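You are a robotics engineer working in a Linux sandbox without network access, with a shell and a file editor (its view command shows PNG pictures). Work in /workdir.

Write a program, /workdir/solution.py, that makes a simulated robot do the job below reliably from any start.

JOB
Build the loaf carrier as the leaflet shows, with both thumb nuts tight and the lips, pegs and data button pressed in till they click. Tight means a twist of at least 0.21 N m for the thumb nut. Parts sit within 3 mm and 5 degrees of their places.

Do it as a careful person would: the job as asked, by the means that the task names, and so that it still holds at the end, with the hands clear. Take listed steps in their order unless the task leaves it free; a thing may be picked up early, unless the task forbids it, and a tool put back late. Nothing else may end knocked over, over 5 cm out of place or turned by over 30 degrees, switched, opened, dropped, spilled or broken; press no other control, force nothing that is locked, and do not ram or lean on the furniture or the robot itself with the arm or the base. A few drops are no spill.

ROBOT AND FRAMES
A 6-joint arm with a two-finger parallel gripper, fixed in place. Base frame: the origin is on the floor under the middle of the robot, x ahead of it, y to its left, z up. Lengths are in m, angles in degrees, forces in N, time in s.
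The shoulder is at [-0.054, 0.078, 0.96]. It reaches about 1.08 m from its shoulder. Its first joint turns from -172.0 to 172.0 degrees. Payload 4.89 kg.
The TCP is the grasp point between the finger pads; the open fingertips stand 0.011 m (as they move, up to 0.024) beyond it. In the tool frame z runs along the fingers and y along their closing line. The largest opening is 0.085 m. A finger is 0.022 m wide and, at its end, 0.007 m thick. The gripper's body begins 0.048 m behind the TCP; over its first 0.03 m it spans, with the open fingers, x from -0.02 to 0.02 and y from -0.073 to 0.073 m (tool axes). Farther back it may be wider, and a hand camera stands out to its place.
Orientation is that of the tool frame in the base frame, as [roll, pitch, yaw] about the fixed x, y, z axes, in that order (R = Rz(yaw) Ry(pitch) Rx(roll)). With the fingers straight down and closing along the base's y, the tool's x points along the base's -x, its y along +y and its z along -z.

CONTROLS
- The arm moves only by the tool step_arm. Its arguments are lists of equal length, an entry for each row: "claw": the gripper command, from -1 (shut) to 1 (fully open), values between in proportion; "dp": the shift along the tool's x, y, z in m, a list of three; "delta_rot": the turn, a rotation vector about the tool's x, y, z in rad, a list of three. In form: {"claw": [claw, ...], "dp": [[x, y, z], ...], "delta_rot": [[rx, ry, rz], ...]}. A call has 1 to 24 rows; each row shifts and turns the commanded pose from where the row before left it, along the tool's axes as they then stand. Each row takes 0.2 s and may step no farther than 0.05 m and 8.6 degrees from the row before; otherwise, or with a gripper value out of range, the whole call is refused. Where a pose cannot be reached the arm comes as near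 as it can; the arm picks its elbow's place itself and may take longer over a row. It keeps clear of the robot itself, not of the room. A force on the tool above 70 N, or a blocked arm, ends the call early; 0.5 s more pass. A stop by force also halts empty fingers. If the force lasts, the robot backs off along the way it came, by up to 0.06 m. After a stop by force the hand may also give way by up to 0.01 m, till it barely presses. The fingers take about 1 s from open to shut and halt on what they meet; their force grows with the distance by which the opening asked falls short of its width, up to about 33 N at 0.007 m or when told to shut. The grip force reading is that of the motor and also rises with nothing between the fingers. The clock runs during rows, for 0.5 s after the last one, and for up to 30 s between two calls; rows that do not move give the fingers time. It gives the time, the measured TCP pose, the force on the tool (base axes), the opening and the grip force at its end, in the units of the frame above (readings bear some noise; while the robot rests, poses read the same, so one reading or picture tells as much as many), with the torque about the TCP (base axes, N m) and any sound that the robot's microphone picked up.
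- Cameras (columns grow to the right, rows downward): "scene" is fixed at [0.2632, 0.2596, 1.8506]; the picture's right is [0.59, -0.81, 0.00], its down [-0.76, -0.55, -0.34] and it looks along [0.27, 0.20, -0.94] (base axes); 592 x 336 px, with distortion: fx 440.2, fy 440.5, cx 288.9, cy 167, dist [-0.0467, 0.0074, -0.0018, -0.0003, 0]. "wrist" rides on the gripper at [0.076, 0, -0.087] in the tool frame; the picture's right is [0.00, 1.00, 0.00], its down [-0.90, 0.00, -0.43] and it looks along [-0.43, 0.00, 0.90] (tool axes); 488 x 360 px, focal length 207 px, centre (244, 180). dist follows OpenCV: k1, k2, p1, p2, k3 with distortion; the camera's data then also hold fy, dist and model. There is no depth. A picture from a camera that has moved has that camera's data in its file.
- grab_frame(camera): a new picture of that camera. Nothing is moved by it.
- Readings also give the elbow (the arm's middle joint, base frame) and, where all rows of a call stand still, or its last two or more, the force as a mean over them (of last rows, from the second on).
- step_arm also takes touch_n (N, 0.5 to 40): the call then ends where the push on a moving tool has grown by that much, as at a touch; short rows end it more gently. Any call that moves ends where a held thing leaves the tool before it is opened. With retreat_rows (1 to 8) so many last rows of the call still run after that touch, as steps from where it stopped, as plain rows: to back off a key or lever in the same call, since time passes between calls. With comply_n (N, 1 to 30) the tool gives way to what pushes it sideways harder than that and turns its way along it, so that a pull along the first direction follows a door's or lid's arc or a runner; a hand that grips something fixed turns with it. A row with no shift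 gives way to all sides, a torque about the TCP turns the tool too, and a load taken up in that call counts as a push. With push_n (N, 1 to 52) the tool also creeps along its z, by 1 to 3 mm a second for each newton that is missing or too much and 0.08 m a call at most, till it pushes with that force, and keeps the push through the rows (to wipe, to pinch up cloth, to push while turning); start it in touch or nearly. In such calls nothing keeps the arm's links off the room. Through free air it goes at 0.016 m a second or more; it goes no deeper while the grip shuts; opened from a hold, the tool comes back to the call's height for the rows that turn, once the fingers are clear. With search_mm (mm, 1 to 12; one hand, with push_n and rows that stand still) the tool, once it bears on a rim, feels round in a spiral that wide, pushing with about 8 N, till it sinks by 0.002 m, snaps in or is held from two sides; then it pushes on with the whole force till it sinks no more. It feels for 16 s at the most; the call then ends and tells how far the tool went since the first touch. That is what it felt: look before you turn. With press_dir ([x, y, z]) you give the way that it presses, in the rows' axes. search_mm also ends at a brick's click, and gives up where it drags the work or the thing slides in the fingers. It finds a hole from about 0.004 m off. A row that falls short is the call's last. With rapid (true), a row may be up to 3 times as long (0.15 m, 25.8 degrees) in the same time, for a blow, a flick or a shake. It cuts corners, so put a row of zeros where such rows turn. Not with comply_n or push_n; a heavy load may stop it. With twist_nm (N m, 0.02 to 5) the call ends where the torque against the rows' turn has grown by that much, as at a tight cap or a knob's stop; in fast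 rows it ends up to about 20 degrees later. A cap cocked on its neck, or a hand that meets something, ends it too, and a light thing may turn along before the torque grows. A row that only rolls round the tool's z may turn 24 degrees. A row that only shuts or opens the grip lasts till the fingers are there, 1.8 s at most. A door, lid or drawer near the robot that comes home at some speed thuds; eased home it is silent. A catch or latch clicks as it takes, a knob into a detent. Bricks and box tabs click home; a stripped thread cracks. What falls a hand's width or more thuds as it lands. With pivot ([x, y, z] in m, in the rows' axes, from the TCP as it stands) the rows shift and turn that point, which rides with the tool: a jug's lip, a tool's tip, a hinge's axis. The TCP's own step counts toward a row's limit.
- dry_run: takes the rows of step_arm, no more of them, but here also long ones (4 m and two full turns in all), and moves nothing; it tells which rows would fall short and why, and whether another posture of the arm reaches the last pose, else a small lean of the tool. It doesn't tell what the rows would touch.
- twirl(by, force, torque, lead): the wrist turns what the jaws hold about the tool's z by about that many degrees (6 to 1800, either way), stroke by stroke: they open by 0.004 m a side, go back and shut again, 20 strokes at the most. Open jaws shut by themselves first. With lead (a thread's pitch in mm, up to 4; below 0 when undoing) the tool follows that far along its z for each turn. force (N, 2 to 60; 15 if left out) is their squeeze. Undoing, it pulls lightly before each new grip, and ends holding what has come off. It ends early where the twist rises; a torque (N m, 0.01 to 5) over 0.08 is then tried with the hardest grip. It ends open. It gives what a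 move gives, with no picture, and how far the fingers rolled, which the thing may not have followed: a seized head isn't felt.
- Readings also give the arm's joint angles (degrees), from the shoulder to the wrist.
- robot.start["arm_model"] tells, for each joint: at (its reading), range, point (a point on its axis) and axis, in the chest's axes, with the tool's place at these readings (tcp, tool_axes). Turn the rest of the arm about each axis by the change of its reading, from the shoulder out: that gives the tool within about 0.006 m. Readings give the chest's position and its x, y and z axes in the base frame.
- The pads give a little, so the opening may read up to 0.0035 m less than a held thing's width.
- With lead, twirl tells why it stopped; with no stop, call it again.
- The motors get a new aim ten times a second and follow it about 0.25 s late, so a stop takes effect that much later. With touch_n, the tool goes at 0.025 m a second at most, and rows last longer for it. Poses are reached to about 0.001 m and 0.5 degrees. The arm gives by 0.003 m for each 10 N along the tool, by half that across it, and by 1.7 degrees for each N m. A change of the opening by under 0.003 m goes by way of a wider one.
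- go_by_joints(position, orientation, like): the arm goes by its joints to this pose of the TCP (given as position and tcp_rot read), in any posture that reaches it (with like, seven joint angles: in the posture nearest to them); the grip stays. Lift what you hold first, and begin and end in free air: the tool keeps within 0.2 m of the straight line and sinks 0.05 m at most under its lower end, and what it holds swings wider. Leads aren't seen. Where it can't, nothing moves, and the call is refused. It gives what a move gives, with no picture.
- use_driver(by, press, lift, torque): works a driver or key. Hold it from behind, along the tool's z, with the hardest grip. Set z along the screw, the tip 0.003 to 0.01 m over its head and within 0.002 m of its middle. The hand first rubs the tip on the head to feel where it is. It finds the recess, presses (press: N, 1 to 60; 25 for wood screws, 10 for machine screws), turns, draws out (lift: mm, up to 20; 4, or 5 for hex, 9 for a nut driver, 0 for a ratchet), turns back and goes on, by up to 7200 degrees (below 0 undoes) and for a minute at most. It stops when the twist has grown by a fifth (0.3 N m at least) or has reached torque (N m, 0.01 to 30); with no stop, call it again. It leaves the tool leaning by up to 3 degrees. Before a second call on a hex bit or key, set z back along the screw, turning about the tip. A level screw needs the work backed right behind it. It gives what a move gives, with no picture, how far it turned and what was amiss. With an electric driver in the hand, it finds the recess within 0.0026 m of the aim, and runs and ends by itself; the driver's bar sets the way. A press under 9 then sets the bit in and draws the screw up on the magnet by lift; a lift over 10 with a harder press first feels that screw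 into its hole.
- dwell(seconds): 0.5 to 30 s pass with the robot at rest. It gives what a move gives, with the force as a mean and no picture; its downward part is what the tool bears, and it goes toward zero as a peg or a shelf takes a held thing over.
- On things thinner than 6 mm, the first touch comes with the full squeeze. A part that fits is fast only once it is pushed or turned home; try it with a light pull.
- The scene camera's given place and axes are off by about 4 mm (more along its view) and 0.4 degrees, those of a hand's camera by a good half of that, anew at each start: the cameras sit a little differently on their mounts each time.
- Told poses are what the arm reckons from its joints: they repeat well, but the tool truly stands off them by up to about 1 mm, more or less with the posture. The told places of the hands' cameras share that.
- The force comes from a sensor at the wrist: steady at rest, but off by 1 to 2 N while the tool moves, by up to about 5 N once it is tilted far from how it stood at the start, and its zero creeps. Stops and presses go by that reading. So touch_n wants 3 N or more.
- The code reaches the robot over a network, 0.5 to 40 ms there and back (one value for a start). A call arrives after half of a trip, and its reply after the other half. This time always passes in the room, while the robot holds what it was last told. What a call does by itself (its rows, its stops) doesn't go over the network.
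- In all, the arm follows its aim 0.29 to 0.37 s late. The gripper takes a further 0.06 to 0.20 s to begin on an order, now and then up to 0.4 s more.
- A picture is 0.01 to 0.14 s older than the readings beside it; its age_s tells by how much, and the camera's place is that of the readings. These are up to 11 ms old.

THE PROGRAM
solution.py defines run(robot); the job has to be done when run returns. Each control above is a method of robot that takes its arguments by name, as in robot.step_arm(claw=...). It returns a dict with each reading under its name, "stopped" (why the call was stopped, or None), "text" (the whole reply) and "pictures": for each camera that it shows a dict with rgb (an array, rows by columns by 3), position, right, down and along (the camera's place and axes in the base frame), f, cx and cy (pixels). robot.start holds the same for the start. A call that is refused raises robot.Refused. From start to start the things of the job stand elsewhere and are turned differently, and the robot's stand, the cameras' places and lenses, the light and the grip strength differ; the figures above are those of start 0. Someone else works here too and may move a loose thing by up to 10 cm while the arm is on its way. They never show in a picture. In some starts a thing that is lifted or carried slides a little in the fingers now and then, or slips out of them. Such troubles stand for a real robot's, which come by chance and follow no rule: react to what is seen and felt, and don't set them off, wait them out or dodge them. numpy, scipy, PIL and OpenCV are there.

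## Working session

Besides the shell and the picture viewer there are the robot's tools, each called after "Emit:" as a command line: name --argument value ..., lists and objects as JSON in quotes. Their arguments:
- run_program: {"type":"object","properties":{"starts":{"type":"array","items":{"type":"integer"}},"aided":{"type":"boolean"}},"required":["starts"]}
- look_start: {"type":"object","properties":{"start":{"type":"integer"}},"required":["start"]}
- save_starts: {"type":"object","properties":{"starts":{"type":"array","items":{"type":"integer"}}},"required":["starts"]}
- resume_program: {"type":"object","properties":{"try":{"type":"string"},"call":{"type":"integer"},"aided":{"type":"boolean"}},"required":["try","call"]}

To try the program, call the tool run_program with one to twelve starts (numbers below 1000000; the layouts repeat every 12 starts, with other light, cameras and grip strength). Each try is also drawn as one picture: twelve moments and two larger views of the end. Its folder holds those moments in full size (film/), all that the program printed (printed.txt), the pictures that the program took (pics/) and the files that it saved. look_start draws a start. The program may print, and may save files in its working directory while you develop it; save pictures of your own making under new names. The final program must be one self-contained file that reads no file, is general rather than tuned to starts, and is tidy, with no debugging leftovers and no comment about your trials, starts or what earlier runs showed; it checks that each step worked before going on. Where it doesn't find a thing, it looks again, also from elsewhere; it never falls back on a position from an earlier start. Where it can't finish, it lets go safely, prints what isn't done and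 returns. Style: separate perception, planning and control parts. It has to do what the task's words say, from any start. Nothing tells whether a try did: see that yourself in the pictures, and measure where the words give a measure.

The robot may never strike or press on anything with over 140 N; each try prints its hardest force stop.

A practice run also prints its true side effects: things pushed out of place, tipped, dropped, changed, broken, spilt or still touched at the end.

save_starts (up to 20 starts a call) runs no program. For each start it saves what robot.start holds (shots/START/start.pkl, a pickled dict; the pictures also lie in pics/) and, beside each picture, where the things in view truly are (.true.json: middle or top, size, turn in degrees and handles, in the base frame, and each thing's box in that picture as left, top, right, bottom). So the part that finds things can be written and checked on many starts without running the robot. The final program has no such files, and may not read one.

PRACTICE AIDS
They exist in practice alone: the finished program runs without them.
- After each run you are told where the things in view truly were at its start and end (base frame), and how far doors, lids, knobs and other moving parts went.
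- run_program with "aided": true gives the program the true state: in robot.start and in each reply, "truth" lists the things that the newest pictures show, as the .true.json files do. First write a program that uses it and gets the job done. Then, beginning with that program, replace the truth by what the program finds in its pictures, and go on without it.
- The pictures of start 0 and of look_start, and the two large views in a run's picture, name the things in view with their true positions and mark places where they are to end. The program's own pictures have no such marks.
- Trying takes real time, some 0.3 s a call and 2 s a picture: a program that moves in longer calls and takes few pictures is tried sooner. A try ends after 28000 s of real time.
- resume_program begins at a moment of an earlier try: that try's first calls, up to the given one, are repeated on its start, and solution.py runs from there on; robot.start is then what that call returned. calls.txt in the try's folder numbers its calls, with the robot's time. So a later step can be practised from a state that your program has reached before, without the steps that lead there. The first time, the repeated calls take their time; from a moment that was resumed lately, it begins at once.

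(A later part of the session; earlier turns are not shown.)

```bash
cd /workdir; cat src/40_find.py
```

```text
# ======================================================================
# Perception, part 2: finding things by their colours and outlines
# ======================================================================

UNKNOWN, GREEN, LIGHT, GREY, DARK, RED, YELLOW, BLUE, OTHER, EXPLAINED = range(10)
COLOURS = {'floor': [LIGHT], 'rail': [LIGHT, BLUE], 'rod rack': [GREY], 'leaflet': [LIGHT],
           'plate rack': [GREY], 'rest': [GREY, DARK], 'lip': [LIGHT],
           'divider': [BLUE], 'end plate': [LIGHT], 'rod': [GREY, DARK, LIGHT, OTHER],
           'nut': [DARK], 'peg': [RED], 'button': [YELLOW]}

# Spots that tell which way up a part lies: (spot, a point beside it, normal, whether they differ).
MARKS = {'lip': [((x, y, z), (x, 0.7 * y, z), unit((x, 0, z - 0.008)), x == 0) for y in (-PIN_Y, PIN_Y)
                 for x, z in ((0, 0), (0, 0.016), (-0.007, 0.008), (0.007, 0.008))],
         'nut': [mark for x in (-0.006, 0.006) for mark in
                 (((x, 0, 0), (2.1 * x, 0, NUT_BOSS), -Z, True),
                  ((1.2 * x, 0, NUT_HEIGHT), (2 * x, 0, NUT_HEIGHT), Z, False))],
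         'peg': [((0, 0, -STUB), (0, 0.007, 0), -Z, True), ((0, 0, 0.028), (0, 0.005, 0.028), Z, False)],
         'button': [((0, 0, -STUB), (0, 0.009, 0), -Z, True), ((0, 0, 0.016), (0, 0.007, 0.016), Z, False)]}


def shades(view):
    """Red over green, blue over green, and green itself, all as logarithms."""
    red, green, blue = cv2.split(np.log(cv2.GaussianBlur(view.rgb.astype(np.float32), (0, 0), 0.8) + 4))
    return np.dstack([red - green, blue - green, green])


class Palette:
    """Names the colours of pixels, taking the bench's green as the reference."""

    def __init__(self, views):
        values = np.vstack([shades(v)[~v.hand_mask()][::7] for v in views])
        self.bench = np.median(values[(values[:, 0] < -0.08) & (values[:, 1] < -0.04)], axis=0)

    def of(self, view):
        if view.colours is None:
            red, blue, light = np.moveaxis(shades(view) - self.bench, 2, 0)
            neutral = np.hypot(red - 0.27, blue - 0.13) < 0.15
            view.colours = np.select(
                [view.hand_mask(), np.hypot(red, blue) < 0.13, neutral & (light > 0.16),
                 neutral & (light > -0.38), neutral, (blue < -0.3) & (red > 0.2), red > 0.6,
                 blue > 0.3], [UNKNOWN, GREEN, LIGHT, GREY, DARK, YELLOW, RED, BLUE],
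                OTHER).astype(np.uint8)
        return view.colours

    def at(self, view, points, blockers):
        """The colours at some points; UNKNOWN for those that are hidden."""
        pixels, depth = view.project(points)
        keep = view.inside(pixels, depth)
        keep[keep] = ~blockers.hide(view.eye, points[keep])
        found = np.full(len(points), UNKNOWN)
        found[keep] = self.of(view)[tuple(np.round(pixels[keep]).astype(int).T[::-1])]
        return found

    def agreement(self, thing, views, others):
        """How well the colours on a thing are the ones that it should have, from 0 to 1."""
        blockers = Solids.join(o.solids() for o in others if o is not thing)
        skin = apply(thing.T, thing.shape.skin[::len(thing.shape.skin) // 400 + 1])
        own, colours = thing.solids(), COLOURS[thing.kind]
        in_shade = (own.distance(skin + 0.002 * Z) < 0.001) & (LIGHT in colours)
        right = shown = 0
        for view in views:
            facing_eye = ~own.grown(-0.0005).hide(view.eye, skin)
            found = self.at(view, (skin + 0.15 * (thing.middle - skin))[facing_eye], blockers)
            right += (np.isin(found, colours) | (in_shade[facing_eye] & (found == GREY))).sum()
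            shown += (found != UNKNOWN).sum()
        wrong = seen = 0
        for view, (*pair, normal, differ) in itertools.product(views, MARKS.get(thing.kind, ())):
            pair = apply(thing.T, pair)
            if (angle_between(thing.T[:3, :3] @ normal, view.eye - pair[0]) < 50
                    and self.at(view, pair, blockers).all()):
                a, b = np.log(sample(view.rgb, view.project(pair)[0]) + 4.0)
                seen += 1
                wrong += (np.abs(a - b).max() > 0.25) != differ
        return min(right / max(shown, 15) / 0.7, 1) * (1 - 0.4 * wrong / (seen + 1))

    def likeness(self, thing, views, others):
        """How well a thing's edges and colours agree with the views, from 0 to 1."""
        return sweep(thing, views, others, STAY) * self.agreement(thing, views, others)


LOW = BENCH_Z + PLATE       # most things on the bench have their top near this height


class Leftovers:
    """What a view shows that the known things do not account for: straight edges and colours."""

    def __init__(self, palette, view, known):
        self.view, colours = view, palette.of(view)
        solids = [t.solids(view) for t in known]
        slots = view.cover(Solids.join(SLOT_MOUTHS[t.kind].moved(t.T) for t in known
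                                       if t.kind in SLOT_MOUTHS))
        streaked = Solids.join(s.subset(s.rounds | (t.kind in ('leaflet', 'rail', 'rest')))
                               for t, s in zip(known, solids))
        self.lines = self._stray_lines(known, slots | view.cover(streaked.grown(0.001)) | view.hand_mask())
        self.colours = np.where(slots & (colours == DARK), EXPLAINED, colours)
        stray = self.distance_to_lines < 0.004 * view.f / max(view.eye[2] - LOW, 0.05)
        for thing, own in zip(known, solids):
            alike = (np.isin(colours, COLOURS[thing.kind]) & ~stray) | (thing.kind == 'leaflet')
            own = own.grown(0.004 if thing.kind == 'leaflet' else 0.0025)
            tall = own.frames[:, 2, 3] > LOW + 0.015
            self.colours[view.cover(own.subset(~tall)) & alike] = EXPLAINED
            self.colours[view.cover(own.subset(tall)) & alike] = UNKNOWN

    def _stray_lines(self, known, masked):
        """Line segments as pairs of pixels, without the masked ones and the known things' edges."""
        view = self.view
        lines = cv2.createLineSegmentDetector().detect(np.ascontiguousarray(view.rgb[:, :, 0]))[0]
        lines = np.reshape([] if lines is None else lines, (-1, 2, 2))
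        lines = lines[np.linalg.norm(lines[:, 1] - lines[:, 0], axis=1) > 14]
        along = lines[:, 1:] - lines[:, :1]
        points = lines[:, :1] + np.linspace(0.1, 0.9, 7)[:, None] * along
        taken = sample(masked.astype(np.uint8), points, cv2.INTER_NEAREST) > 0
        for edges in filter(len, (Edges(thing, view, ()) for thing in known)):
            far, near = cKDTree(edges.pixels).query(points, k=[1, 2, 3], distance_upper_bound=8)
            near = np.minimum(near, len(edges) - 1)
            normals, offsets = edges.normals[near], points[:, :, None] - edges.pixels[near]
            parallel = np.abs((normals * unit(along)[:, :, None]).sum(axis=-1)) < 0.15
            taken |= ((far < 8) & parallel & (np.abs((normals * offsets).sum(axis=-1)) < 2)).any(axis=-1)
        return lines[taken.mean(axis=1) < 0.6]

    @cached_property
    def distance_to_lines(self):
        blank = np.ones(self.view.rgb.shape[:2], np.uint8)
        cv2.polylines(blank, np.round(self.lines).astype(np.int32), False, 0)
        return cv2.distanceTransform(blank, cv2.DIST_L2, 3)

    def support(self, ends):
        """How much of the outlines of some rods, given by two points on each, is on stray lines."""
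        view = self.view
        across = ROD_RADIUS * unit(np.cross(ends[:, 1] - ends[:, 0], ends[:, 0] - view.eye))
        points = ends[:, :1] + np.linspace(0, 1, 5)[:, None] * (ends[:, 1:] - ends[:, :1])
        pixels, depth = view.project(np.hstack([points + across[:, None], points - across[:, None]]))
        near = np.exp(-(sample(self.distance_to_lines, pixels) / 1.8) ** 2)
        return (near * view.inside(pixels, depth)).mean(axis=1)

    def rods_along(self, line):
        """The pieces of rod, at all heights and slopes, of which a line could be an edge."""
        heights = np.arange(BENCH_Z + ROD_RADIUS, BENCH_Z + 0.14, 0.003)
        a, b = (self.view.on_level(pixel, heights) for pixel in line)
        ends = np.stack(np.broadcast_arrays(a[:, None], b[None]), 2).reshape(-1, 2, 3)
        length = np.linalg.norm(ends[:, 1] - ends[:, 0], axis=1)
        ends = ends[(length > 0.025) & (length < RAIL_Z + 0.01)]
        across = ROD_RADIUS * unit(np.cross(ends[:, 1] - ends[:, 0], ends[:, 0] - self.view.eye))
        return np.vstack([ends + across[:, None], ends - across[:, None]])


class Overview:
    """What several views show of a level plane, seen from above."""

    def __init__(self, views, colours, level, low, high, cell):
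        self.low, self.cell = np.array(low, float), cell
        self.size = tuple(np.ceil((np.array(high) - low) / cell).astype(int))
        points = np.dstack([self.place(np.moveaxis(np.indices(self.size), 0, 2)),
                            np.full(self.size, level)])
        self.votes = np.zeros((EXPLAINED + 1,) + self.size, np.float32)
        for view, picture in zip(views, colours):
            pixels, depth = view.project(points)
            seen = np.nonzero(view.inside(pixels, depth))
            column, row = np.round(pixels[seen]).astype(int).T
            weight = (0.3 / np.linalg.norm(points[seen] - view.eye, axis=1)) ** 3
            self.votes[(picture[row, column],) + seen] += weight
        self.seen = self.votes[UNKNOWN + 1:].sum(axis=0)

    def place(self, index):
        return self.low + self.cell * np.asarray(index)

    def share(self, colours):
        return self.votes[colours].sum(axis=0) / (self.seen + 0.02)

    def bench(self):
        """The outline of the largest green area."""
        green = ndimage.binary_opening(self.share([GREEN]) > 0.5, iterations=2)
        labels, _ = ndimage.label(green)
        largest = labels == np.bincount(labels[green]).argmax()
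        return cv2.convexHull(self.place(np.argwhere(largest)).astype(np.float32))

    def peaks(self, colours, inside, around, yaws):
        """Spots where a pattern of points has the colours inside and lacks them around;
        best first, as (score, point, yaw)."""
        share = self.share(colours)
        reach = int(np.linalg.norm(around, axis=1).max() / self.cell) + 2
        best, best_yaw = np.zeros(self.size, np.float32), np.zeros(self.size)
        for yaw in yaws:
            kernel = np.zeros((2 * reach + 1,) * 2, np.float32)
            for points, weight in ((inside, 1.0), (around, -0.8)):
                index = np.round(points @ turn(Z, yaw)[:2, :2].T / self.cell).astype(int) + reach
                np.add.at(kernel, tuple(index.T), weight / len(points))
            score = cv2.filter2D(share, -1, kernel, borderType=cv2.BORDER_CONSTANT)
            best_yaw[score > best] = yaw
            best = np.maximum(best, score)
        top = np.argwhere((best == ndimage.maximum_filter(best, int(0.024 / self.cell) | 1)) & (best > 0.1))
        return sorted(((best[tuple(i)], self.place(i), best_yaw[tuple(i)]) for i in top),
                      key=lambda peak: -peak[0])


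@lru_cache(maxsize=None)
def footprint(kind, up):
    """Points inside and around what a resting part covers, and the yaws worth trying."""
    if kind == 'leaflet':
        points = grid((0.04, 0.004), (0.24, 0.004))
        on = (points[:, 0] > 0.015) & (np.abs(points[:, 1]) < 0.2)
        return points[on], points[points[:, 0] < -0.003], np.arange(-180, 180, 4)
    T = resting(kind, up, (0, 0))
    skin = apply(T, SHAPES[kind].skin)[:, :2]
    half = np.abs(skin).max(axis=0)
    points = grid((half[0] + 0.012, 0.002), (half[1] + 0.012, 0.002))
    far = np.maximum(cKDTree(skin).query(points)[0], 0)
    step = np.clip(0.3 / half.max(), 2, 15)
    return (points[far < 0.0036], points[(far > 0.005) & (far < 0.012)],
            [0] if is_upright_round(kind, up) else np.arange(-90, 90, step))


def within(outline, point):
    """How far a point lies inside an outline."""
    return cv2.pointPolygonTest(outline, (float(point[0]), float(point[1])), True)


def nearest_views(views, point, count):
    """The views that show a point from nearest by."""
    def shows(view):
        pixel, depth = view.project(point)
        return view.inside(pixel, depth, 10) and not view.hand_mask()[int(pixel[1]), int(pixel[0])]
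    return sorted(filter(shows, views), key=lambda v: np.linalg.norm(v.eye - point))[:count]


def slid(reach, step, rise=0.0, spin=0.0, tilt=0.0):
    """Offsets for a sweep; the angles go in steps of a third of their reach."""
    return grid((reach, step), (reach, step), (rise, step), (tilt, tilt / 2), (tilt, tilt / 2),
                (spin, spin / 3))


def directions(count):
    """Directions spread evenly over the sphere."""
    z = 1 - (2 * np.arange(count) + 1) / count
    a = np.arange(count) * np.pi * (3 - np.sqrt(5))
    return np.stack([np.sqrt(1 - z * z) * np.cos(a), np.sqrt(1 - z * z) * np.sin(a), z], 1)


STAY = np.eye(4)[None]
POOR_MATCH, GOOD_MATCH, FINE_MATCH = 0.3, 0.5, 0.6


class Finder:
    """Finds things in a set of views."""

    def __init__(self, palette, views, known):
        self.palette, self.views, self.known, self._left = palette, views, known, {}

    def left(self, view):
        key = (id(view), len(self.known))
        if key not in self._left:
            self._left[key] = Leftovers(self.palette, view, self.known)
        return self._left[key]

    def overview(self, low, high, cell):
        return Overview(self.views, [self.left(v).colours for v in self.views], LOW, low, high, cell)

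    def fixture(self, kind, shape, overview, bench):
        """The pose of a large thing that lies flat on the bench; None if it is not seen."""
        colours = COLOURS[kind] + {'rod rack': [DARK], 'plate rack': [DARK, BLUE, LIGHT]}.get(kind, [])
        peaks = [p for p in overview.peaks(colours, *footprint(kind, (0, 0, 1)))
                 if within(bench, p[1]) > 0.02]
        level = BENCH_Z + {'leaflet': 0, 'rail': REST_HEIGHT}.get(kind, PLATE)
        reach = 0.04 if kind == 'leaflet' else 0.009
        found = []
        for score, point, yaw in peaks[:2]:
            for flip in (0,) if kind in ('rail', 'leaflet') else (0, 180):
                thing = Thing(kind, pose((*point, level), turn(Z, yaw + flip)), shape)
                sweep(thing, self.views, self.known, motions(slid(reach, reach / 4, spin=3), thing.middle))
                fit({thing: on_bench(thing, rise=0.0005)}, self.views, self.known, (4, 2.5, 1.5))
                found.append((score * sweep(thing, self.views, self.known, STAY), thing.T))
        match, T = max(found, key=lambda f: f[0], default=(0, None))
        return pose((*T[:2, 3], level), turn(Z, heading(T[:3, 0]))) if match > 0.15 else None

    def parts(self, kind, count, bench):
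        """Loose parts of a kind, the best matches first; it looks no further than for `count`."""
        if kind == 'rod':
            return self.rods(lambda point: within(bench, point) > 0.012)
        overview = self.overview(bench.min(axis=0)[0] - 0.03, bench.max(axis=0)[0] + 0.03, 0.003)
        peaks = []
        for up, rank in RESTS[kind]:
            if up.sum() > 0:
                peaks += [(score - 0.15 * rank, point) for score, point, _ in
                          overview.peaks(COLOURS[kind], *footprint(kind, tuple(up)))]
        spots, found = [], []
        for _, point in sorted(peaks, key=lambda peak: -peak[0]):
            if within(bench, point) > 0 and all(np.linalg.norm(point - s) > 0.02 for s in spots):
                spots.append(point)
        tries = count + 4
        for point in spots:
            if not tries or sum(t.match > GOOD_MATCH for t in found) >= count:
                break
            if all(t.solids().distance([(*point, t.middle[2])])[0] > 0.004 for t in found):
                tries -= 1
                found = distinct(found + [self.identify(kind, point)])
        return found

    def rods(self, wanted):
        """Rods that lie or lean at wanted points. They show by their straight edges alone."""
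        pieces = []
        for view in self.views:
            for line in self.left(view).lines:
                point = view.on_level(line.mean(axis=0), LOW)
                ends = self.left(view).rods_along(line) if wanted(point) else ()
                if len(ends):
                    views = {view, *nearest_views(self.views, point, 5)}
                    support = sum(self.left(v).support(ends) for v in views) / max(len(views), 3)
                    pieces.append((support.max(), ends[support.argmax()]))
        found = []
        for support, (a, b) in sorted(pieces, key=lambda piece: -piece[0]):
            is_new = all(t.solids().distance([a, b]).max() > 0.003 for t in found)
            if support > 0.25 and is_new and len(found) < 8:
                found.append(self._rod_through(a, b))
        return distinct(found)

    def _rod_through(self, a, b):
        """The rod that a piece belongs to: lying on a level near by, or sloping as the piece does."""
        middle, level_axis = (a + b) / 2, unit((b - a) * (1, 1, 0))
        views = nearest_views(self.views, middle, 5)
        others = self._around(middle[:2], views)
        starts = [(middle, unit(b - a), False)]
        starts += [((*middle[:2], level + ROD_RADIUS), level_axis, True) for level in
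                   levels(middle[:2], others) if abs(level + ROD_RADIUS - middle[2]) < 0.016]
        options = []
        for centre, axis, lies in starts:
            rod = Thing('rod', pose(centre - axis * RAIL_Z / 2, pointing(axis)))
            for reach in (0.05, 0.016):
                if lies:
                    offsets = grid((0.007, 0.0007), *[(0, 1)] * 4, (6, 0.75))
                    offsets[:, :3] = offsets[:, :1] * np.cross(Z, axis)
                    sweep(rod, views, others, motions(offsets, rod.middle))
                slides = np.arange(-reach, reach, 0.001)[:, None] * np.r_[rod.T[:3, 2], 0, 0, 0]
                sweep(rod, views, others, motions(slides, middle))
                prior = on_bench(rod, 0.003, 4) if lies else freedom(0.003, 4, pivot=rod.shape.middle)
                fit({rod: prior}, views, others, (2, 1.5, 1.2))
                rod.T = pose(rod.p, pointing(rod.T[:3, 2]))
            self.rate(rod, views, others)
            options.append((rod.match + 0.08 * lies, rod))
        return max(options, key=lambda option: option[0])[1]

    def identify(self, kind, point):
        """Works out how a part lies that is seen near a point of the bench."""
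        views = nearest_views(self.views, np.r_[point, LOW], 5)
        if not views:
            return None
        if kind == 'rod':
            return next(iter(self.rods(lambda p: np.linalg.norm(p[:2] - point) < 0.08)), None)
        colours = [self.left(v).colours for v in views]
        others = self._around(point, views)
        options = []
        for level, (up, _) in itertools.product(levels(point, others), RESTS[kind]):
            low, high = SHAPES[kind].extent(rotation_between(up, Z))
            reach = (high - low).max() / 2 + 0.04
            local = Overview(views, colours, level + 0.7 * (high - low)[2], point - reach,
                             point + reach, 0.002)
            peaks = [p for p in local.peaks(COLOURS[kind], *footprint(kind, tuple(up)))
                     if np.linalg.norm(p[1] - point) < 0.025]
            for (_, centre, yaw), flip in itertools.product(peaks[:1], flips(kind, up)):
                thing = Thing(kind, resting(kind, up, centre, yaw + flip, level))
                spin = 0 if is_upright_round(kind, up) else min(24, 0.25 / reach ** 1.5 / 2)
                moves = motions(slid(0.0075, 0.0015, spin=spin), thing.middle)
                options.append((sweep(thing, views, others, moves), thing))
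        options = [t for _, t in sorted(options, key=lambda o: -o[0])[:4]]
        for thing in options:
            fit({thing: on_bench(thing, 0.003, 5, 0.0005)}, views, others, (2, 1.5, 1.2))
            self.rate(thing, views, others)
        best = max(options, key=lambda t: t.match, default=None)
        if best and POOR_MATCH / 2 < best.match < FINE_MATCH:
            leaning = self._leaning(best, views, others)
            if leaning.match > best.match + 0.08:
                return leaning
        return best

    def _leaning(self, guess, views, others):
        """The best match among the poses in which a part leans on something."""
        kind, options = guess.kind, []
        if kind in STUBBY:
            turns = [pointing(d) for d in directions(90)]
        else:
            along = guess.T[:3, np.argmax(np.ptp(guess.shape.skin, axis=0))]
            turns = [turn(np.cross(along, Z) + 1e-6 * X, a) @ turn(along, b) @ guess.T[:3, :3]
                     for a in range(-30, 31, 5) for b in range(-30, 31, 15)]
        for R in turns:
            thing = Thing(kind, pose(guess.middle - R @ guess.shape.middle, R))
            moves = motions(slid(0.005, 0.0025, rise=0.005 if kind in STUBBY else 0.02), thing.middle)
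            options.append((sweep(thing, views[:3], others, moves), thing))
        options = [t for _, t in sorted(options, key=lambda o: -o[0])[:5]]
        for thing in options:
            for reach, angle in ((0.003, 10), (0.001, 4)):
                sweep(thing, views, others, motions(slid(reach, reach / 2, reach), thing.middle))
                sweep(thing, views, others, motions(grid(*[(0, 1)] * 3, *[(angle, angle / 2)] * 3),
                                                    thing.middle))
            fit({thing: freedom(0.003, 6, pivot=thing.shape.middle)}, views, others, (2, 1.5, 1.2))
            if kind in ROUND:
                thing.T = pose(thing.p, pointing(thing.T[:3, 2]))
            self.rate(thing, views, others)
        return max(options, key=lambda t: t.match)

    def _around(self, point, views):
        """The known things that are near a point or may hide it."""
        target = np.r_[point, LOW]
        rays = np.vstack([np.linspace(target, v.eye, 12) for v in views])
        return [t for t in self.known if t.solids().distance(rays).min() < 0.07]

    def rate(self, thing, views, others):
        """Sets a thing's `match`: how well its edges, its colours and the room it needs agree."""
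        room = np.clip(1.3 - overlap(thing, others) / 0.006, 0.3, 1)
        balance = 1.0 if is_borne(thing, others) else 0.7
        thing.match = room * balance * self.palette.likeness(thing, views, others)


def gaps_round(thing, others):
    """The points of a thing's skin, and how far each is from the bench and from other things."""
    solids = Solids.join([BENCH] + [t.solids() for t in others if t is not thing])
    skin = apply(thing.T, thing.shape.skin)
    return skin, solids.near(thing.middle, 0.25).distance(skin)


def overlap(thing, others):
    """How deep a thing would stand in the bench or in other things."""
    return max(0.0, -gaps_round(thing, others)[1].min())


def is_borne(thing, others):
    """Tells whether a thing touches others all round below its middle, so that it would stay."""
    skin, gaps = gaps_round(thing, others)
    touching = skin[gaps < 0.004, :2].astype(np.float32)
    return len(touching) > 0 and within(cv2.convexHull(touching), thing.middle) > -0.008


def distinct(candidates):
    """The candidates that match well enough, the best first, without those that clash with better ones."""
    kept = []
    for thing in sorted(filter(None, candidates), key=lambda t: -t.match):
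        if thing.match > POOR_MATCH and overlap(thing, kept) < 0.003:
            kept.append(thing)
    return kept


def levels(point, others):
    """The heights of the surfaces near a point that a part could rest on."""
    heights = [BENCH_Z]
    for thing in others:
        if thing.kind == 'rest' and np.linalg.norm(point - thing.p[:2]) < 0.08:
            heights.append(thing.p[2])
        if thing.kind in ('floor', 'rail', 'rod rack', 'plate rack', 'lip'):
            top = apply(thing.T, thing.shape.solids.subset([0]).skin(1.0))[:, 2].max()
            near = thing.solids().distance([(*point, top - 0.002)])[0]
            if near < 0.012 and all(abs(top - h) > 0.002 for h in heights):
                heights.append(top)
            if near < -0.0019 and thing.kind != 'lip' and inside_rim(thing, point) > 0.02:
                heights = [top]
    return heights


def inside_rim(thing, point):
    """How far a point lies inside the outline of a flat thing."""
    local = apply(inverse(thing.T), (*point, thing.p[2]))
    return (thing.shape.solids.halves[0, :2] - np.abs(local[:2])).min()


def is_upright_round(kind, up):
    return kind in ROUND and abs(up[2]) > 0.9


def flips(kind, up):
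    """The turns that leave a part's footprint about the same, but not the part."""
    return (0, 180) if kind == 'end plate' or (kind == 'divider' and up[1]) else (0,)


@lru_cache(maxsize=None)
def stocked(kind):
    """The shape of a rack together with the parts that stand in it."""
    shape = Shape().add(SHAPES[kind], np.eye(4))
    for part, slot in STOCK.get(kind, ()):
        shape.add(SHAPES[part], pose(slot))
    return shape
```

```bash
cd /workdir; cat src/45_scene.py src/80_job.py
```

```text
# ======================================================================
# Perception, part 3: keeping track of the scene
# ======================================================================

class Scene:
    """What is believed to stand where."""

    def __init__(self, things=(), bench=None):
        self.things, self.bench = list(things), bench
        self.phantoms = []          # parts that were believed in, but were not there

    def loose(self, *kinds):
        return [t for t in self.things if t.kind in kinds and t.place is None]

    def mounted(self, *kinds):
        return [t for t in self.things if t.place is not None and t.kind in (kinds or PLACES)]

    def one(self, kind):
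        return next(iter(self.loose(kind)), None)

    @property
    def floor(self):
        return self.one('floor')

    def missing(self, kind):
        return len(PLACES[kind]) - len(self.loose(kind)) - len(self.mounted(kind))

    def is_phantom(self, thing):
        return thing.match < FINE_MATCH + 0.05 and any(
            t.kind == thing.kind and t.solids().distance([thing.middle])[0] < 0.004 for t in self.phantoms)

    def free_places(self, kind):
        taken = [t.place for t in self.mounted(kind)]
        return [pose(p) for p in PLACES[kind] if not any(np.allclose(pose(p), T) for T in taken)]

    def free_slots(self, kind):
        """The rack that has slots for a kind of part, and those of them that are empty."""
        for name, slots in SLOTS.items():
            rack, poses = self.one(name), [pose(p) for k, p in slots if k == kind]
            if rack and poses:
                standing = [t.p for t in self.loose(kind) if t.grip is None]
                return rack, [T for T in poses if all(np.linalg.norm((rack.T @ T)[:3, 3] - p) > 0.01
                                                      for p in standing)]
        return None, []

    def mount(self, thing, place, fast=False):
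        thing.place, thing.T = pose(place[:3, 3]), self.floor.T @ pose(place[:3, 3])
        thing.fast = fast or thing.kind not in SNAPS + ('nut',)

    def set_floor(self, T):
        self.floor.T = T
        for thing in self.mounted():
            thing.T = T @ thing.place

    def assembly(self):
        """The floor with all that is fast on it as one thing, and the other things."""
        shape, fast = Shape().add(SHAPES['floor'], np.eye(4)), [t for t in self.mounted() if t.fast]
        for thing in fast:
            shape.add(thing.shape, thing.place)
        return (Thing('floor', self.floor.T, shape),
                [t for t in self.things if t is not self.floor and t not in fast])


FIXTURES = ('floor', 'rail', 'rod rack', 'plate rack', 'leaflet')
WORKSPACE = ((0.1, -1.1), (1.3, 1.2))
FLOOR_MATCH = 0.3
SEATED = 0.002
SLIDE_MARGIN = 0.035    # how much better a view has to agree with a slide than with none
PINCH = np.array([0, 0, 0.012])     # where the pads bear, in the tool frame


def unlikeliness(offsets, *sigmas):
    """A sweep's penalty for offsets that are large beside the expected ones."""
    return 0.3 * ((offsets / sigmas) ** 2).sum(axis=1)


class Eyes:
    """Takes pictures with the hand's camera and keeps the scene up to date with them."""

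    def __init__(self, robot, arm, scene):
        self.robot, self.arm, self.scene, self.mount = robot, arm, scene, Mount()
        first = View(robot.start['pictures']['wrist'], arm.tool, arm.opening, self.mount)
        self.seat = inverse(arm.tool) @ first.told
        self.palette = None

    def look(self):
        picture = self.robot.grab_frame(camera='wrist')['pictures']['wrist']
        view = View(picture, None, self.arm.opening, self.mount)
        view.tool = view.told @ inverse(self.seat)
        for thing in self.scene.things:
            thing.T = thing.pose_in(view)
        return view

    # ---- finding --------------------------------------------------------

    def find_fixtures(self, views):
        """Finds the bench and the large things on it. Returns the kinds that are still missing."""
        scene, self.palette = self.scene, Palette(views)
        finder = Finder(self.palette, views, scene.things)
        scene.bench = finder.overview(*WORKSPACE, 0.004).bench()
        for kind in FIXTURES:
            T = None if scene.one(kind) else finder.fixture(
                kind, stocked(kind), finder.overview(*WORKSPACE, 0.004), scene.bench)
            if T is not None:
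                scene.things += [Thing(kind, T)] + [Thing('rest', T)] * (kind == 'rail')
                scene.things += [Thing(part, T @ pose(p)) for part, p in STOCK.get(kind, ())]
        return [kind for kind in FIXTURES if not scene.one(kind)]

    def calibrate(self, views):
        """Fits the camera's seat to the open pads and the large things, then the others one by one."""
        pads = Thing('pads', views[0].tool, PADS)
        pads.grip = np.eye(4)
        offsets = grid((0.005, 0.0005), (0.005, 0.0005), (0.011, 0.001), *[(0, 1)] * 3)
        offsets[:, :3] = offsets[:, :3] @ self.seat[:3, :3].T
        sweep(pads, views[::3], (), motions(offsets, PINCH))
        self.mount.error = inverse(pads.grip @ self.seat) @ self.seat @ self.mount.error
        pads.grip = np.eye(4)
        large = self.scene.loose('floor', 'rod rack', 'plate rack', 'end plate')
        priors = {t: on_bench(t, rise=0.00005, tilt=0.01) for t in large}
        fit({pads: freedom(0, 0), **priors}, views, self.scene.things, (5, 3, 2, 2, 1.5, 1.5), self.mount)
        for thing in self.scene.things:
            if thing not in large:
                self.track(thing, nearest_views(views, thing.middle, 6), 0.006)

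    def find_missing(self, views, least=POOR_MATCH):
        """Adds as many of the missing parts as the views show, and returns them."""
        scene, known = self.scene, len(self.scene.things)
        finder = Finder(self.palette, views, scene.things)
        for kind in PLACES:
            self._find_standing(kind, views)
            if scene.missing(kind):
                found = finder.parts(kind, scene.missing(kind), scene.bench)
                found = [t for t in found if t.match > least and not scene.is_phantom(t)]
                scene.things += found[:scene.missing(kind)]
        return scene.things[known:]

    def _find_standing(self, kind, views):
        """Adds missing parts that stand in a rack or in a free place of the carrier."""
        scene = self.scene
        rack, slots = scene.free_slots(kind)
        places = [(rack, T) for T in slots]
        if all(not scene.free_places(k) for k in itertools.takewhile(lambda k: k != kind, PLACES)):
            places += [(scene.floor, T) for T in scene.free_places(kind)]
        for base, T in places:
            thing = Thing(kind, base.T @ T)
            near = nearest_views(views, thing.middle, 4)
            height = self.height(thing, near) if scene.missing(kind) and near else None
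            if height is not None and thing.match > GOOD_MATCH:
                scene.things.append(thing)
                if base is scene.floor:
                    scene.mount(thing, T)
                    thing.fast &= height < SEATED

    def reconsider(self, thing, views):
        """Checks a part against some views. It is found anew if it has moved a little,
        and struck off if it is not there."""
        scene, near = self.scene, nearest_views(views, thing.middle, 4)
        if not near:
            return
        if thing.place is not None:
            height = self.height(thing, near)
            if height is None:
                scene.things.remove(thing)
            elif height > SEATED:
                thing.fast = False
        elif self.track(thing, near) < FINE_MATCH + 0.05:
            scene.things.remove(thing)
            found = Finder(self.palette, views, scene.things).identify(thing.kind, thing.middle[:2])
            if found and found.match > thing.match + 0.03:
                thing.T, thing.match, thing.failed = found.T, found.match, set()
            if thing.match > POOR_MATCH:
                scene.things.append(thing)

    def find_floor(self, views):
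        """Finds the floor anew after it has been moved far. Tells whether it was found."""
        whole, others = self.scene.assembly()
        finder = Finder(self.palette, views, others)
        T = finder.fixture('floor', whole.shape, finder.overview(*WORKSPACE, 0.004), self.scene.bench)
        if T is not None:
            self.scene.set_floor(T)
        return T is not None

    # ---- tracking -------------------------------------------------------

    def shows(self, view, thing):
        """Tells whether a fair part of a thing is in view."""
        others = Solids.join(t.solids() for t in self.scene.things if t is not thing)
        return np.mean(self.palette.at(view, apply(thing.T, thing.shape.skin), others) != UNKNOWN) > 0.3

    def track(self, thing, views, reach=0.004):
        """Corrects the pose of a thing that should be about where it is believed to be."""
        if not views:
            return 0.0
        size = np.linalg.norm(np.ptp(apply(thing.T, thing.shape.skin)[:, :2], axis=0))
        spin = 0 if thing.kind in ROUND and tilt(thing.T) < 8 else min(np.degrees(reach / size), 6)
        offsets = slid(reach, reach / 5, spin=spin)
        sweep(thing, views, self.scene.things, motions(offsets, thing.middle),
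              unlikeliness(offsets, reach / 3, reach / 3, 1, 1, 1, spin + 0.01))
        fit({thing: on_bench(thing, reach / 4, spin / 2, 0.0001, 0.02)}, views, self.scene.things,
            (1.5, 1.2))
        thing.match = self.palette.likeness(thing, views, self.scene.things)
        return thing.match

    def track_floor(self, views, reach=0.003, spin=0.15, focus=None):
        """Corrects the floor's pose; returns the share of its edges that were found."""
        whole, others = self.scene.assembly()
        whole.focus = focus
        offsets = slid(reach, min(reach / 4, 0.0015), spin=spin * (spin > 0.3))
        sweep(whole, views, others, motions(offsets, whole.p),
              unlikeliness(offsets, reach / 3, reach / 3, 1, 1, 1, spin))
        fit({whole: on_bench(whole, reach / 2, spin, 0.00003, 0.003)}, views, others,
            (2.5, 1.5, 1.2) if reach > 0.005 else (1.5, 1.2))
        match = sweep(whole, views, others, STAY)
        if match > FLOOR_MATCH:
            self.scene.set_floor(whole.T)
        return match

    def height(self, thing, views):
        """How far a part stands above its pose, up to its entry; None if it is not there."""
        probe, others = Thing(thing.kind, thing.T), [t for t in self.scene.things if t is not thing]
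        offsets = grid((0.0008, 0.0008), (0.0008, 0.0008), (0.018, 0.0006), *[(0, 1)] * 3)
        offsets = offsets[(offsets[:, 2] > -0.002) & (offsets[:, 2] < ENTRY[thing.kind] + 0.001)]
        sweep(probe, views, others, motions(offsets, probe.p),
              unlikeliness(offsets, 0.0004, 0.0004, 0.01, 1, 1, 1))
        thing.match = self.palette.likeness(probe, views, others)
        return probe.p[2] - thing.p[2] if thing.match > POOR_MATCH else None


class Grip:
    """Follows the pose of a held part in the fingers. The pads centre and square the part,
    so it can only shift and turn in the plane between them."""

    def __init__(self, thing, others):
        self.thing, self.others, self.start, self.views = thing, others, thing.grip, []
        self.touched = False        # whether it has been pushed against something since the last view

    def update(self, view):
        """Takes in a new view. Tells whether the part has slid since the one before."""
        thing = self.thing
        near = grid((0.002, 0.0004), (0, 1), (0.0008, 0.0004), (0, 1), (0.3, 0.3), (0, 1))
        stay, merit = self._best(view, near, unlikeliness(near, 0.006, 1, 0.004, 1, 2, 1))
        slide, rival = self._best(view, *self._slides([v.tool for v in self.views[-1:] + [view]]))
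        has_slid = rival > merit + SLIDE_MARGIN
        if has_slid or not self.views:
            self.start, self.views = (slide if has_slid else stay) @ thing.grip, []
        self.views, self.touched = self.views[-2:] + [view], False
        thing.grip = self.start
        prior = freedom((0.0005, 0.0002, 0.0005), (0.1, 0.5 if has_slid else 0.1, 0.2),
                        axes=thing.grip[:3, :3].T, pivot=apply(inverse(thing.grip), PINCH))
        fit({thing: prior}, self.views, self.others, (1.5, 1.2))
        if has_slid:
            self.start = thing.grip
        thing.match = sweep(thing, [view], self.others, STAY)
        return has_slid

    def _best(self, view, offsets, costs):
        """The best move in the fingers near one of some offsets, and its merit."""
        def merits():
            total, count = scores(self.thing, [view], self.others, motions(offsets, PINCH))
            return total / count - costs

        best = np.argsort(-merits())[:60]
        fine = grid((0.00025, 0.00025), (0, 1), (0.00025, 0.00025), (0, 1), (0.2, 0.2), (0, 1))
        offsets = (offsets[best, None] + fine).reshape(-1, 6)
        costs = (costs[best, None] + unlikeliness(fine, 0.006, 1, 0.006, 1, 5, 1)).ravel()
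        merit = merits()
        return motions(offsets[[merit.argmax()]], PINCH)[0], merit.max()

    def _slides(self, tools):
        """The ways in which the part may have slid between some tool poses, and their costs.
        Its weight draws it down and turns it; a push may also drive it up."""
        downs = np.array([unit(-T[2, :3] * (1, 0, 1)) for T in tools])
        arm = apply(self.thing.grip, self.thing.shape.middle) - PINCH
        swing = min(0.4 + 300 * np.abs(np.cross(downs, arm)[:, 1]).max() + 6 * self.touched, 10)
        stray = 0.001 + 0.002 * np.linalg.norm(downs[0] - downs[-1])
        offsets = grid((2.5 * stray, 0.0007), (0, 1), (0.024, 0.0007), (0, 1),
                       (3 * swing, min(swing / 2, 0.7)), (0, 1))
        offsets = offsets[offsets[:, 2] > (-0.014 if self.touched else -0.001)]
        cost = unlikeliness(offsets, 8 * stray, 1, 0.1, 1, 8 * swing, 1)
        down = unit(downs.sum(axis=0))
        offsets[:, :3] = offsets[:, :3] @ [np.cross(Y, down), Y, down]
        return offsets, cost


# ======================================================================
# Control, part 4: looking round
# ======================================================================

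HIGH = 1.15             # the hand is above everything on the bench at this height

# Views as (x, y) from the floor's middle, distance, yaw and lean.
TOUR = [(-0.08, -0.5, 0.3, -90, 0), (-0.16, -0.4, 0.3, 0, 0), (0.1, -0.36, 0.32, 0, 5),
        (-0.03, -0.17, 0.25, -90, 0), (-0.16, -0.13, 0.25, 0, 0), (-0.06, -0.08, 0.22, 170, 0),
        (-0.06, 0.08, 0.22, 150, 15), (-0.03, 0.17, 0.25, 90, 10), (-0.01, 0, 0.22, 0, 40),
        (0.1, 0.1, 0.3, 0, 15), (-0.16, 0.14, 0.25, 0, 0), (-0.13, 0.42, 0.32, 30, 15)]
FLOOR_VIEWS = [(0, 0.12, 0.27, 0, 25), (0, -0.12, 0.27, 0, 25), (0, 0, 0.33, 0, 0)]


class Scout:
    """Takes the camera to where it can see what is needed."""

    def __init__(self, hand):
        self.hand, self.eyes, self.scene = hand, hand.eyes, hand.scene
        self.planner, self.rounds = hand.planner, itertools.count()

    def views(self, stations):
        """Pictures from (target, distance, yaw, lean), in the order that suits the arm."""
        hand, here = self.hand, self.hand.arm.aim[:3, 3]
        if np.linalg.norm(stations[-1][0] - here) < np.linalg.norm(stations[0][0] - here):
            stations = stations[::-1]
        opening, views = None if hand.load else FULL_OPENING, []
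        for station in stations:
            space = hand.space(opening)
            tool = self.planner.vantage(space, *station)
            if tool is not None and space.route(hand.arm.aim, tool):
                hand.go(tool, opening)
                views.append(self.eyes.look())
        return views

    def from_above(self, swing=0):
        return self.views([(turn(Z, a + swing / 4) @ (0.74, 0, BENCH_Z), 0.52, a + 90 - swing, 0)
                           for a in (-22, 3, 28, 53)])

    def round_floor(self, stations, swing=0):
        T = self.scene.floor.T
        return self.views([(apply(T, (x, y, 0)), distance, heading(T[:3, 0]) + yaw + swing, lean)
                           for x, y, distance, yaw, lean in stations])

    def close_by(self, point):
        outward = heading(point - self.planner.chain.base) + 25 * (next(self.rounds) % 3 - 1)
        return self.views([(point, 0.3, outward - 70, 0), (point, 0.19, outward, 20),
                           (point, 0.19, outward + 80, 15)])

    def survey(self):
        """Finds the large things, the camera's seat and then the small parts."""
        hand, eyes = self.hand, self.eyes
        first = [eyes.look()]
        hand.arm.straight(hand.arm.level_with(max(HIGH, hand.arm.aim[2, 3])), 0.03)
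        views = []
        for swing in (0, 45, -45):
            views += self.from_above(swing)
            missing = eyes.find_fixtures(views)
            if not missing:
                break
        if set(missing) - {'leaflet'}:
            raise Impasse(f'not found: {", ".join(missing)}')
        views += first + self.round_floor(TOUR)
        eyes.calibrate(views)
        self.make_sure(eyes.find_missing(views))

    def make_sure(self, things):
        """Takes a closer look at those parts that were not seen well or lie askew."""
        for thing in things:
            if thing in self.scene.things and (thing.match < GOOD_MATCH or rank(thing) % 1):
                self.eyes.reconsider(thing, self.close_by(thing.middle))

    def search(self, kind):
        """Looks all over the bench, from other sides each time, till no part of a kind is missing."""
        for swing in (0, 50, -50):
            views = self.round_floor(TOUR, swing) + self.from_above(swing)
            self.make_sure(self.eyes.find_missing(views))
            if not self.scene.missing(kind):
                return
        raise Impasse(f'a {kind} is nowhere to be seen')

    def locate_floor(self):
        eyes = self.eyes
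        views = self.round_floor(FLOOR_VIEWS)
        match, T = eyes.track_floor(views, 0.012, 3), self.scene.floor.T
        if match < GOOD_MATCH and eyes.find_floor(views + self.from_above()):
            views = self.round_floor(FLOOR_VIEWS)
            if eyes.track_floor(views, 0.006, 1.5) < match:
                self.scene.set_floor(T)
        return views

    def review(self, point):
        """Looks again at everything round a point where something went wrong."""
        point = np.array([point[0], point[1], min(point[2], LOW + 0.02)])
        near_floor = inside_rim(self.scene.floor, point[:2]) > -0.05
        views = (self.locate_floor() if near_floor else []) + self.close_by(point)
        for thing in list(self.scene.things):
            if (thing.kind in PLACES and thing.grip is None
                    and thing.solids().distance([point])[0] < (0.1 if thing.place is None else 0.03)):
                self.eyes.reconsider(thing, views)
        self.make_sure(self.eyes.find_missing(views, 0.42))

    def inspect_carrier(self):
        """Checks that all mounted parts are still in their seats."""
        views = self.locate_floor()
        for thing in self.scene.mounted():
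            height = self.eyes.height(thing, nearest_views(views, thing.middle, 3))
            if height is None or height > SEATED:
                self.eyes.reconsider(thing, views + self.close_by(thing.middle))


# ======================================================================
# The job
# ======================================================================

class Job:
    """Builds the carrier in the leaflet's order and sorts out what goes wrong."""

    def __init__(self, robot):
        self.scene, self.arm = Scene(), Arm(robot)
        self.planner = Planner(Chain(robot.start), self.scene.things)
        self.strategy = Strategy(self.planner, self.scene)
        self.hand = Hand(self.arm, Eyes(robot, self.arm, self.scene), self.planner, self.scene)
        self.scout = Scout(self.hand)

    def build(self):
        kinds = list(PLACES)
        self.scout.survey()
        self.mount(kinds[:1])
        self.persist(self.bring_floor_near, 6)
        for thing in self.scene.loose(*STUBBY):
            self.persist(lambda: self.bring_out(thing), 2)
        self.mount(kinds[:kinds.index('rail')], inspect=True)
        self.mount(kinds[:kinds.index('nut')])
        self.persist(self.bring_floor_near, 6)
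        self.mount(kinds, inspect=True)

    def mount(self, kinds, inspect=False):
        """Gets all parts of some kinds mounted and fast, in their order."""
        for kind in kinds:
            if not self.persist(lambda: self.advance(kind), 2 * len(PLACES[kind]) + 12):
                raise Impasse(f'the {kind} could not be mounted')
        if inspect:
            self.persist(lambda: self.scout.inspect_carrier() or True, 2)
            self.mount(kinds)

    def persist(self, step, limit):
        """Repeats a step till it reports that all is done. Tells whether it has."""
        trouble = None
        for _ in range(limit):
            try:
                if trouble or self.hand.load:
                    self.recover(trouble and trouble.where)
                trouble = None
                if step():
                    return True
            except Trouble as setback:
                print(f'Setback: {setback}.')
                trouble = setback
        return False

    def recover(self, where):
        hand = self.hand
        hand.take_stock()
        if where is not None:
            self.scout.review(where)
        if hand.load:
            hand.tries += 1
            self.unload([hand.site] if hand.site and hand.tries == 1 else [])

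    def unload(self, sites):
        """Takes the held part to the first site that will do, or else sets it aside."""
        hand, thing = self.hand, self.hand.load
        sites = sites + self.strategy.parking_sites(thing)[max(hand.tries - 2, 0):]
        for site in sites:
            if hand.way_down(site):
                return hand.deliver(site)
        hand.put_down(self.strategy.emptiest_spot(thing))

    # ---- steps: each does one thing, or tells that nothing is left to do ----

    def advance(self, kind):
        scene = self.scene
        unfastened = [t for t in scene.mounted(kind) if not t.fast]
        if unfastened:
            self.hand.fasten(unfastened[0])
        elif not scene.free_places(kind):
            return True
        elif scene.missing(kind):
            self.scout.search(kind)
        else:
            move = self.strategy.toward_carrier(kind)
            if move is None:
                for thing in scene.loose(kind):
                    thing.failed.clear()
                raise Trouble(f'no way to take a {kind}', scene.one(kind).middle)
            self.hand.carry(move)
        return False

    def bring_floor_near(self):
        drag = self.strategy.drag()
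        if drag is None:
            return True
        move = next(filter(None, map(self.strategy.parking, self.strategy.in_floors_way())), None)
        if move:
            self.hand.carry(move)
        else:
            self.hand.pull_floor(drag)
            self.scout.locate_floor()
        return False

    def bring_out(self, thing):
        """Moves a small part aside now if the carrier would be in the way of it later."""
        if thing in self.scene.things and self.strategy.shut_in_later(thing):
            move = self.strategy.parking(thing)
            if move:
                self.hand.carry(move)
        return True

    def finish(self):
        """Lets go of whatever is still held, takes the hand clear and reports."""
        hand = self.hand
        if hand.load:
            hand.site = None
            self.persist(lambda: True, 4)
        if hand.load:
            self.arm.held = None
            self.arm.straight(self.arm.level_with(BENCH_Z), 0.004, touch_n=4)
            hand.let_go(self.arm.tool @ hand.load.grip)
            hand.back_off()
        hand.rise(max(HIGH - self.arm.aim[2, 3], 0.0))
        undone = {kind: len(places) - sum(t.fast for t in self.scene.mounted(kind))
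                  for kind, places in PLACES.items()}
        left = ', '.join(f'{count} x {kind}' for kind, count in undone.items() if count)
        print(f'Not mounted and fast: {left}.' if left else 'The loaf carrier is built.')
```

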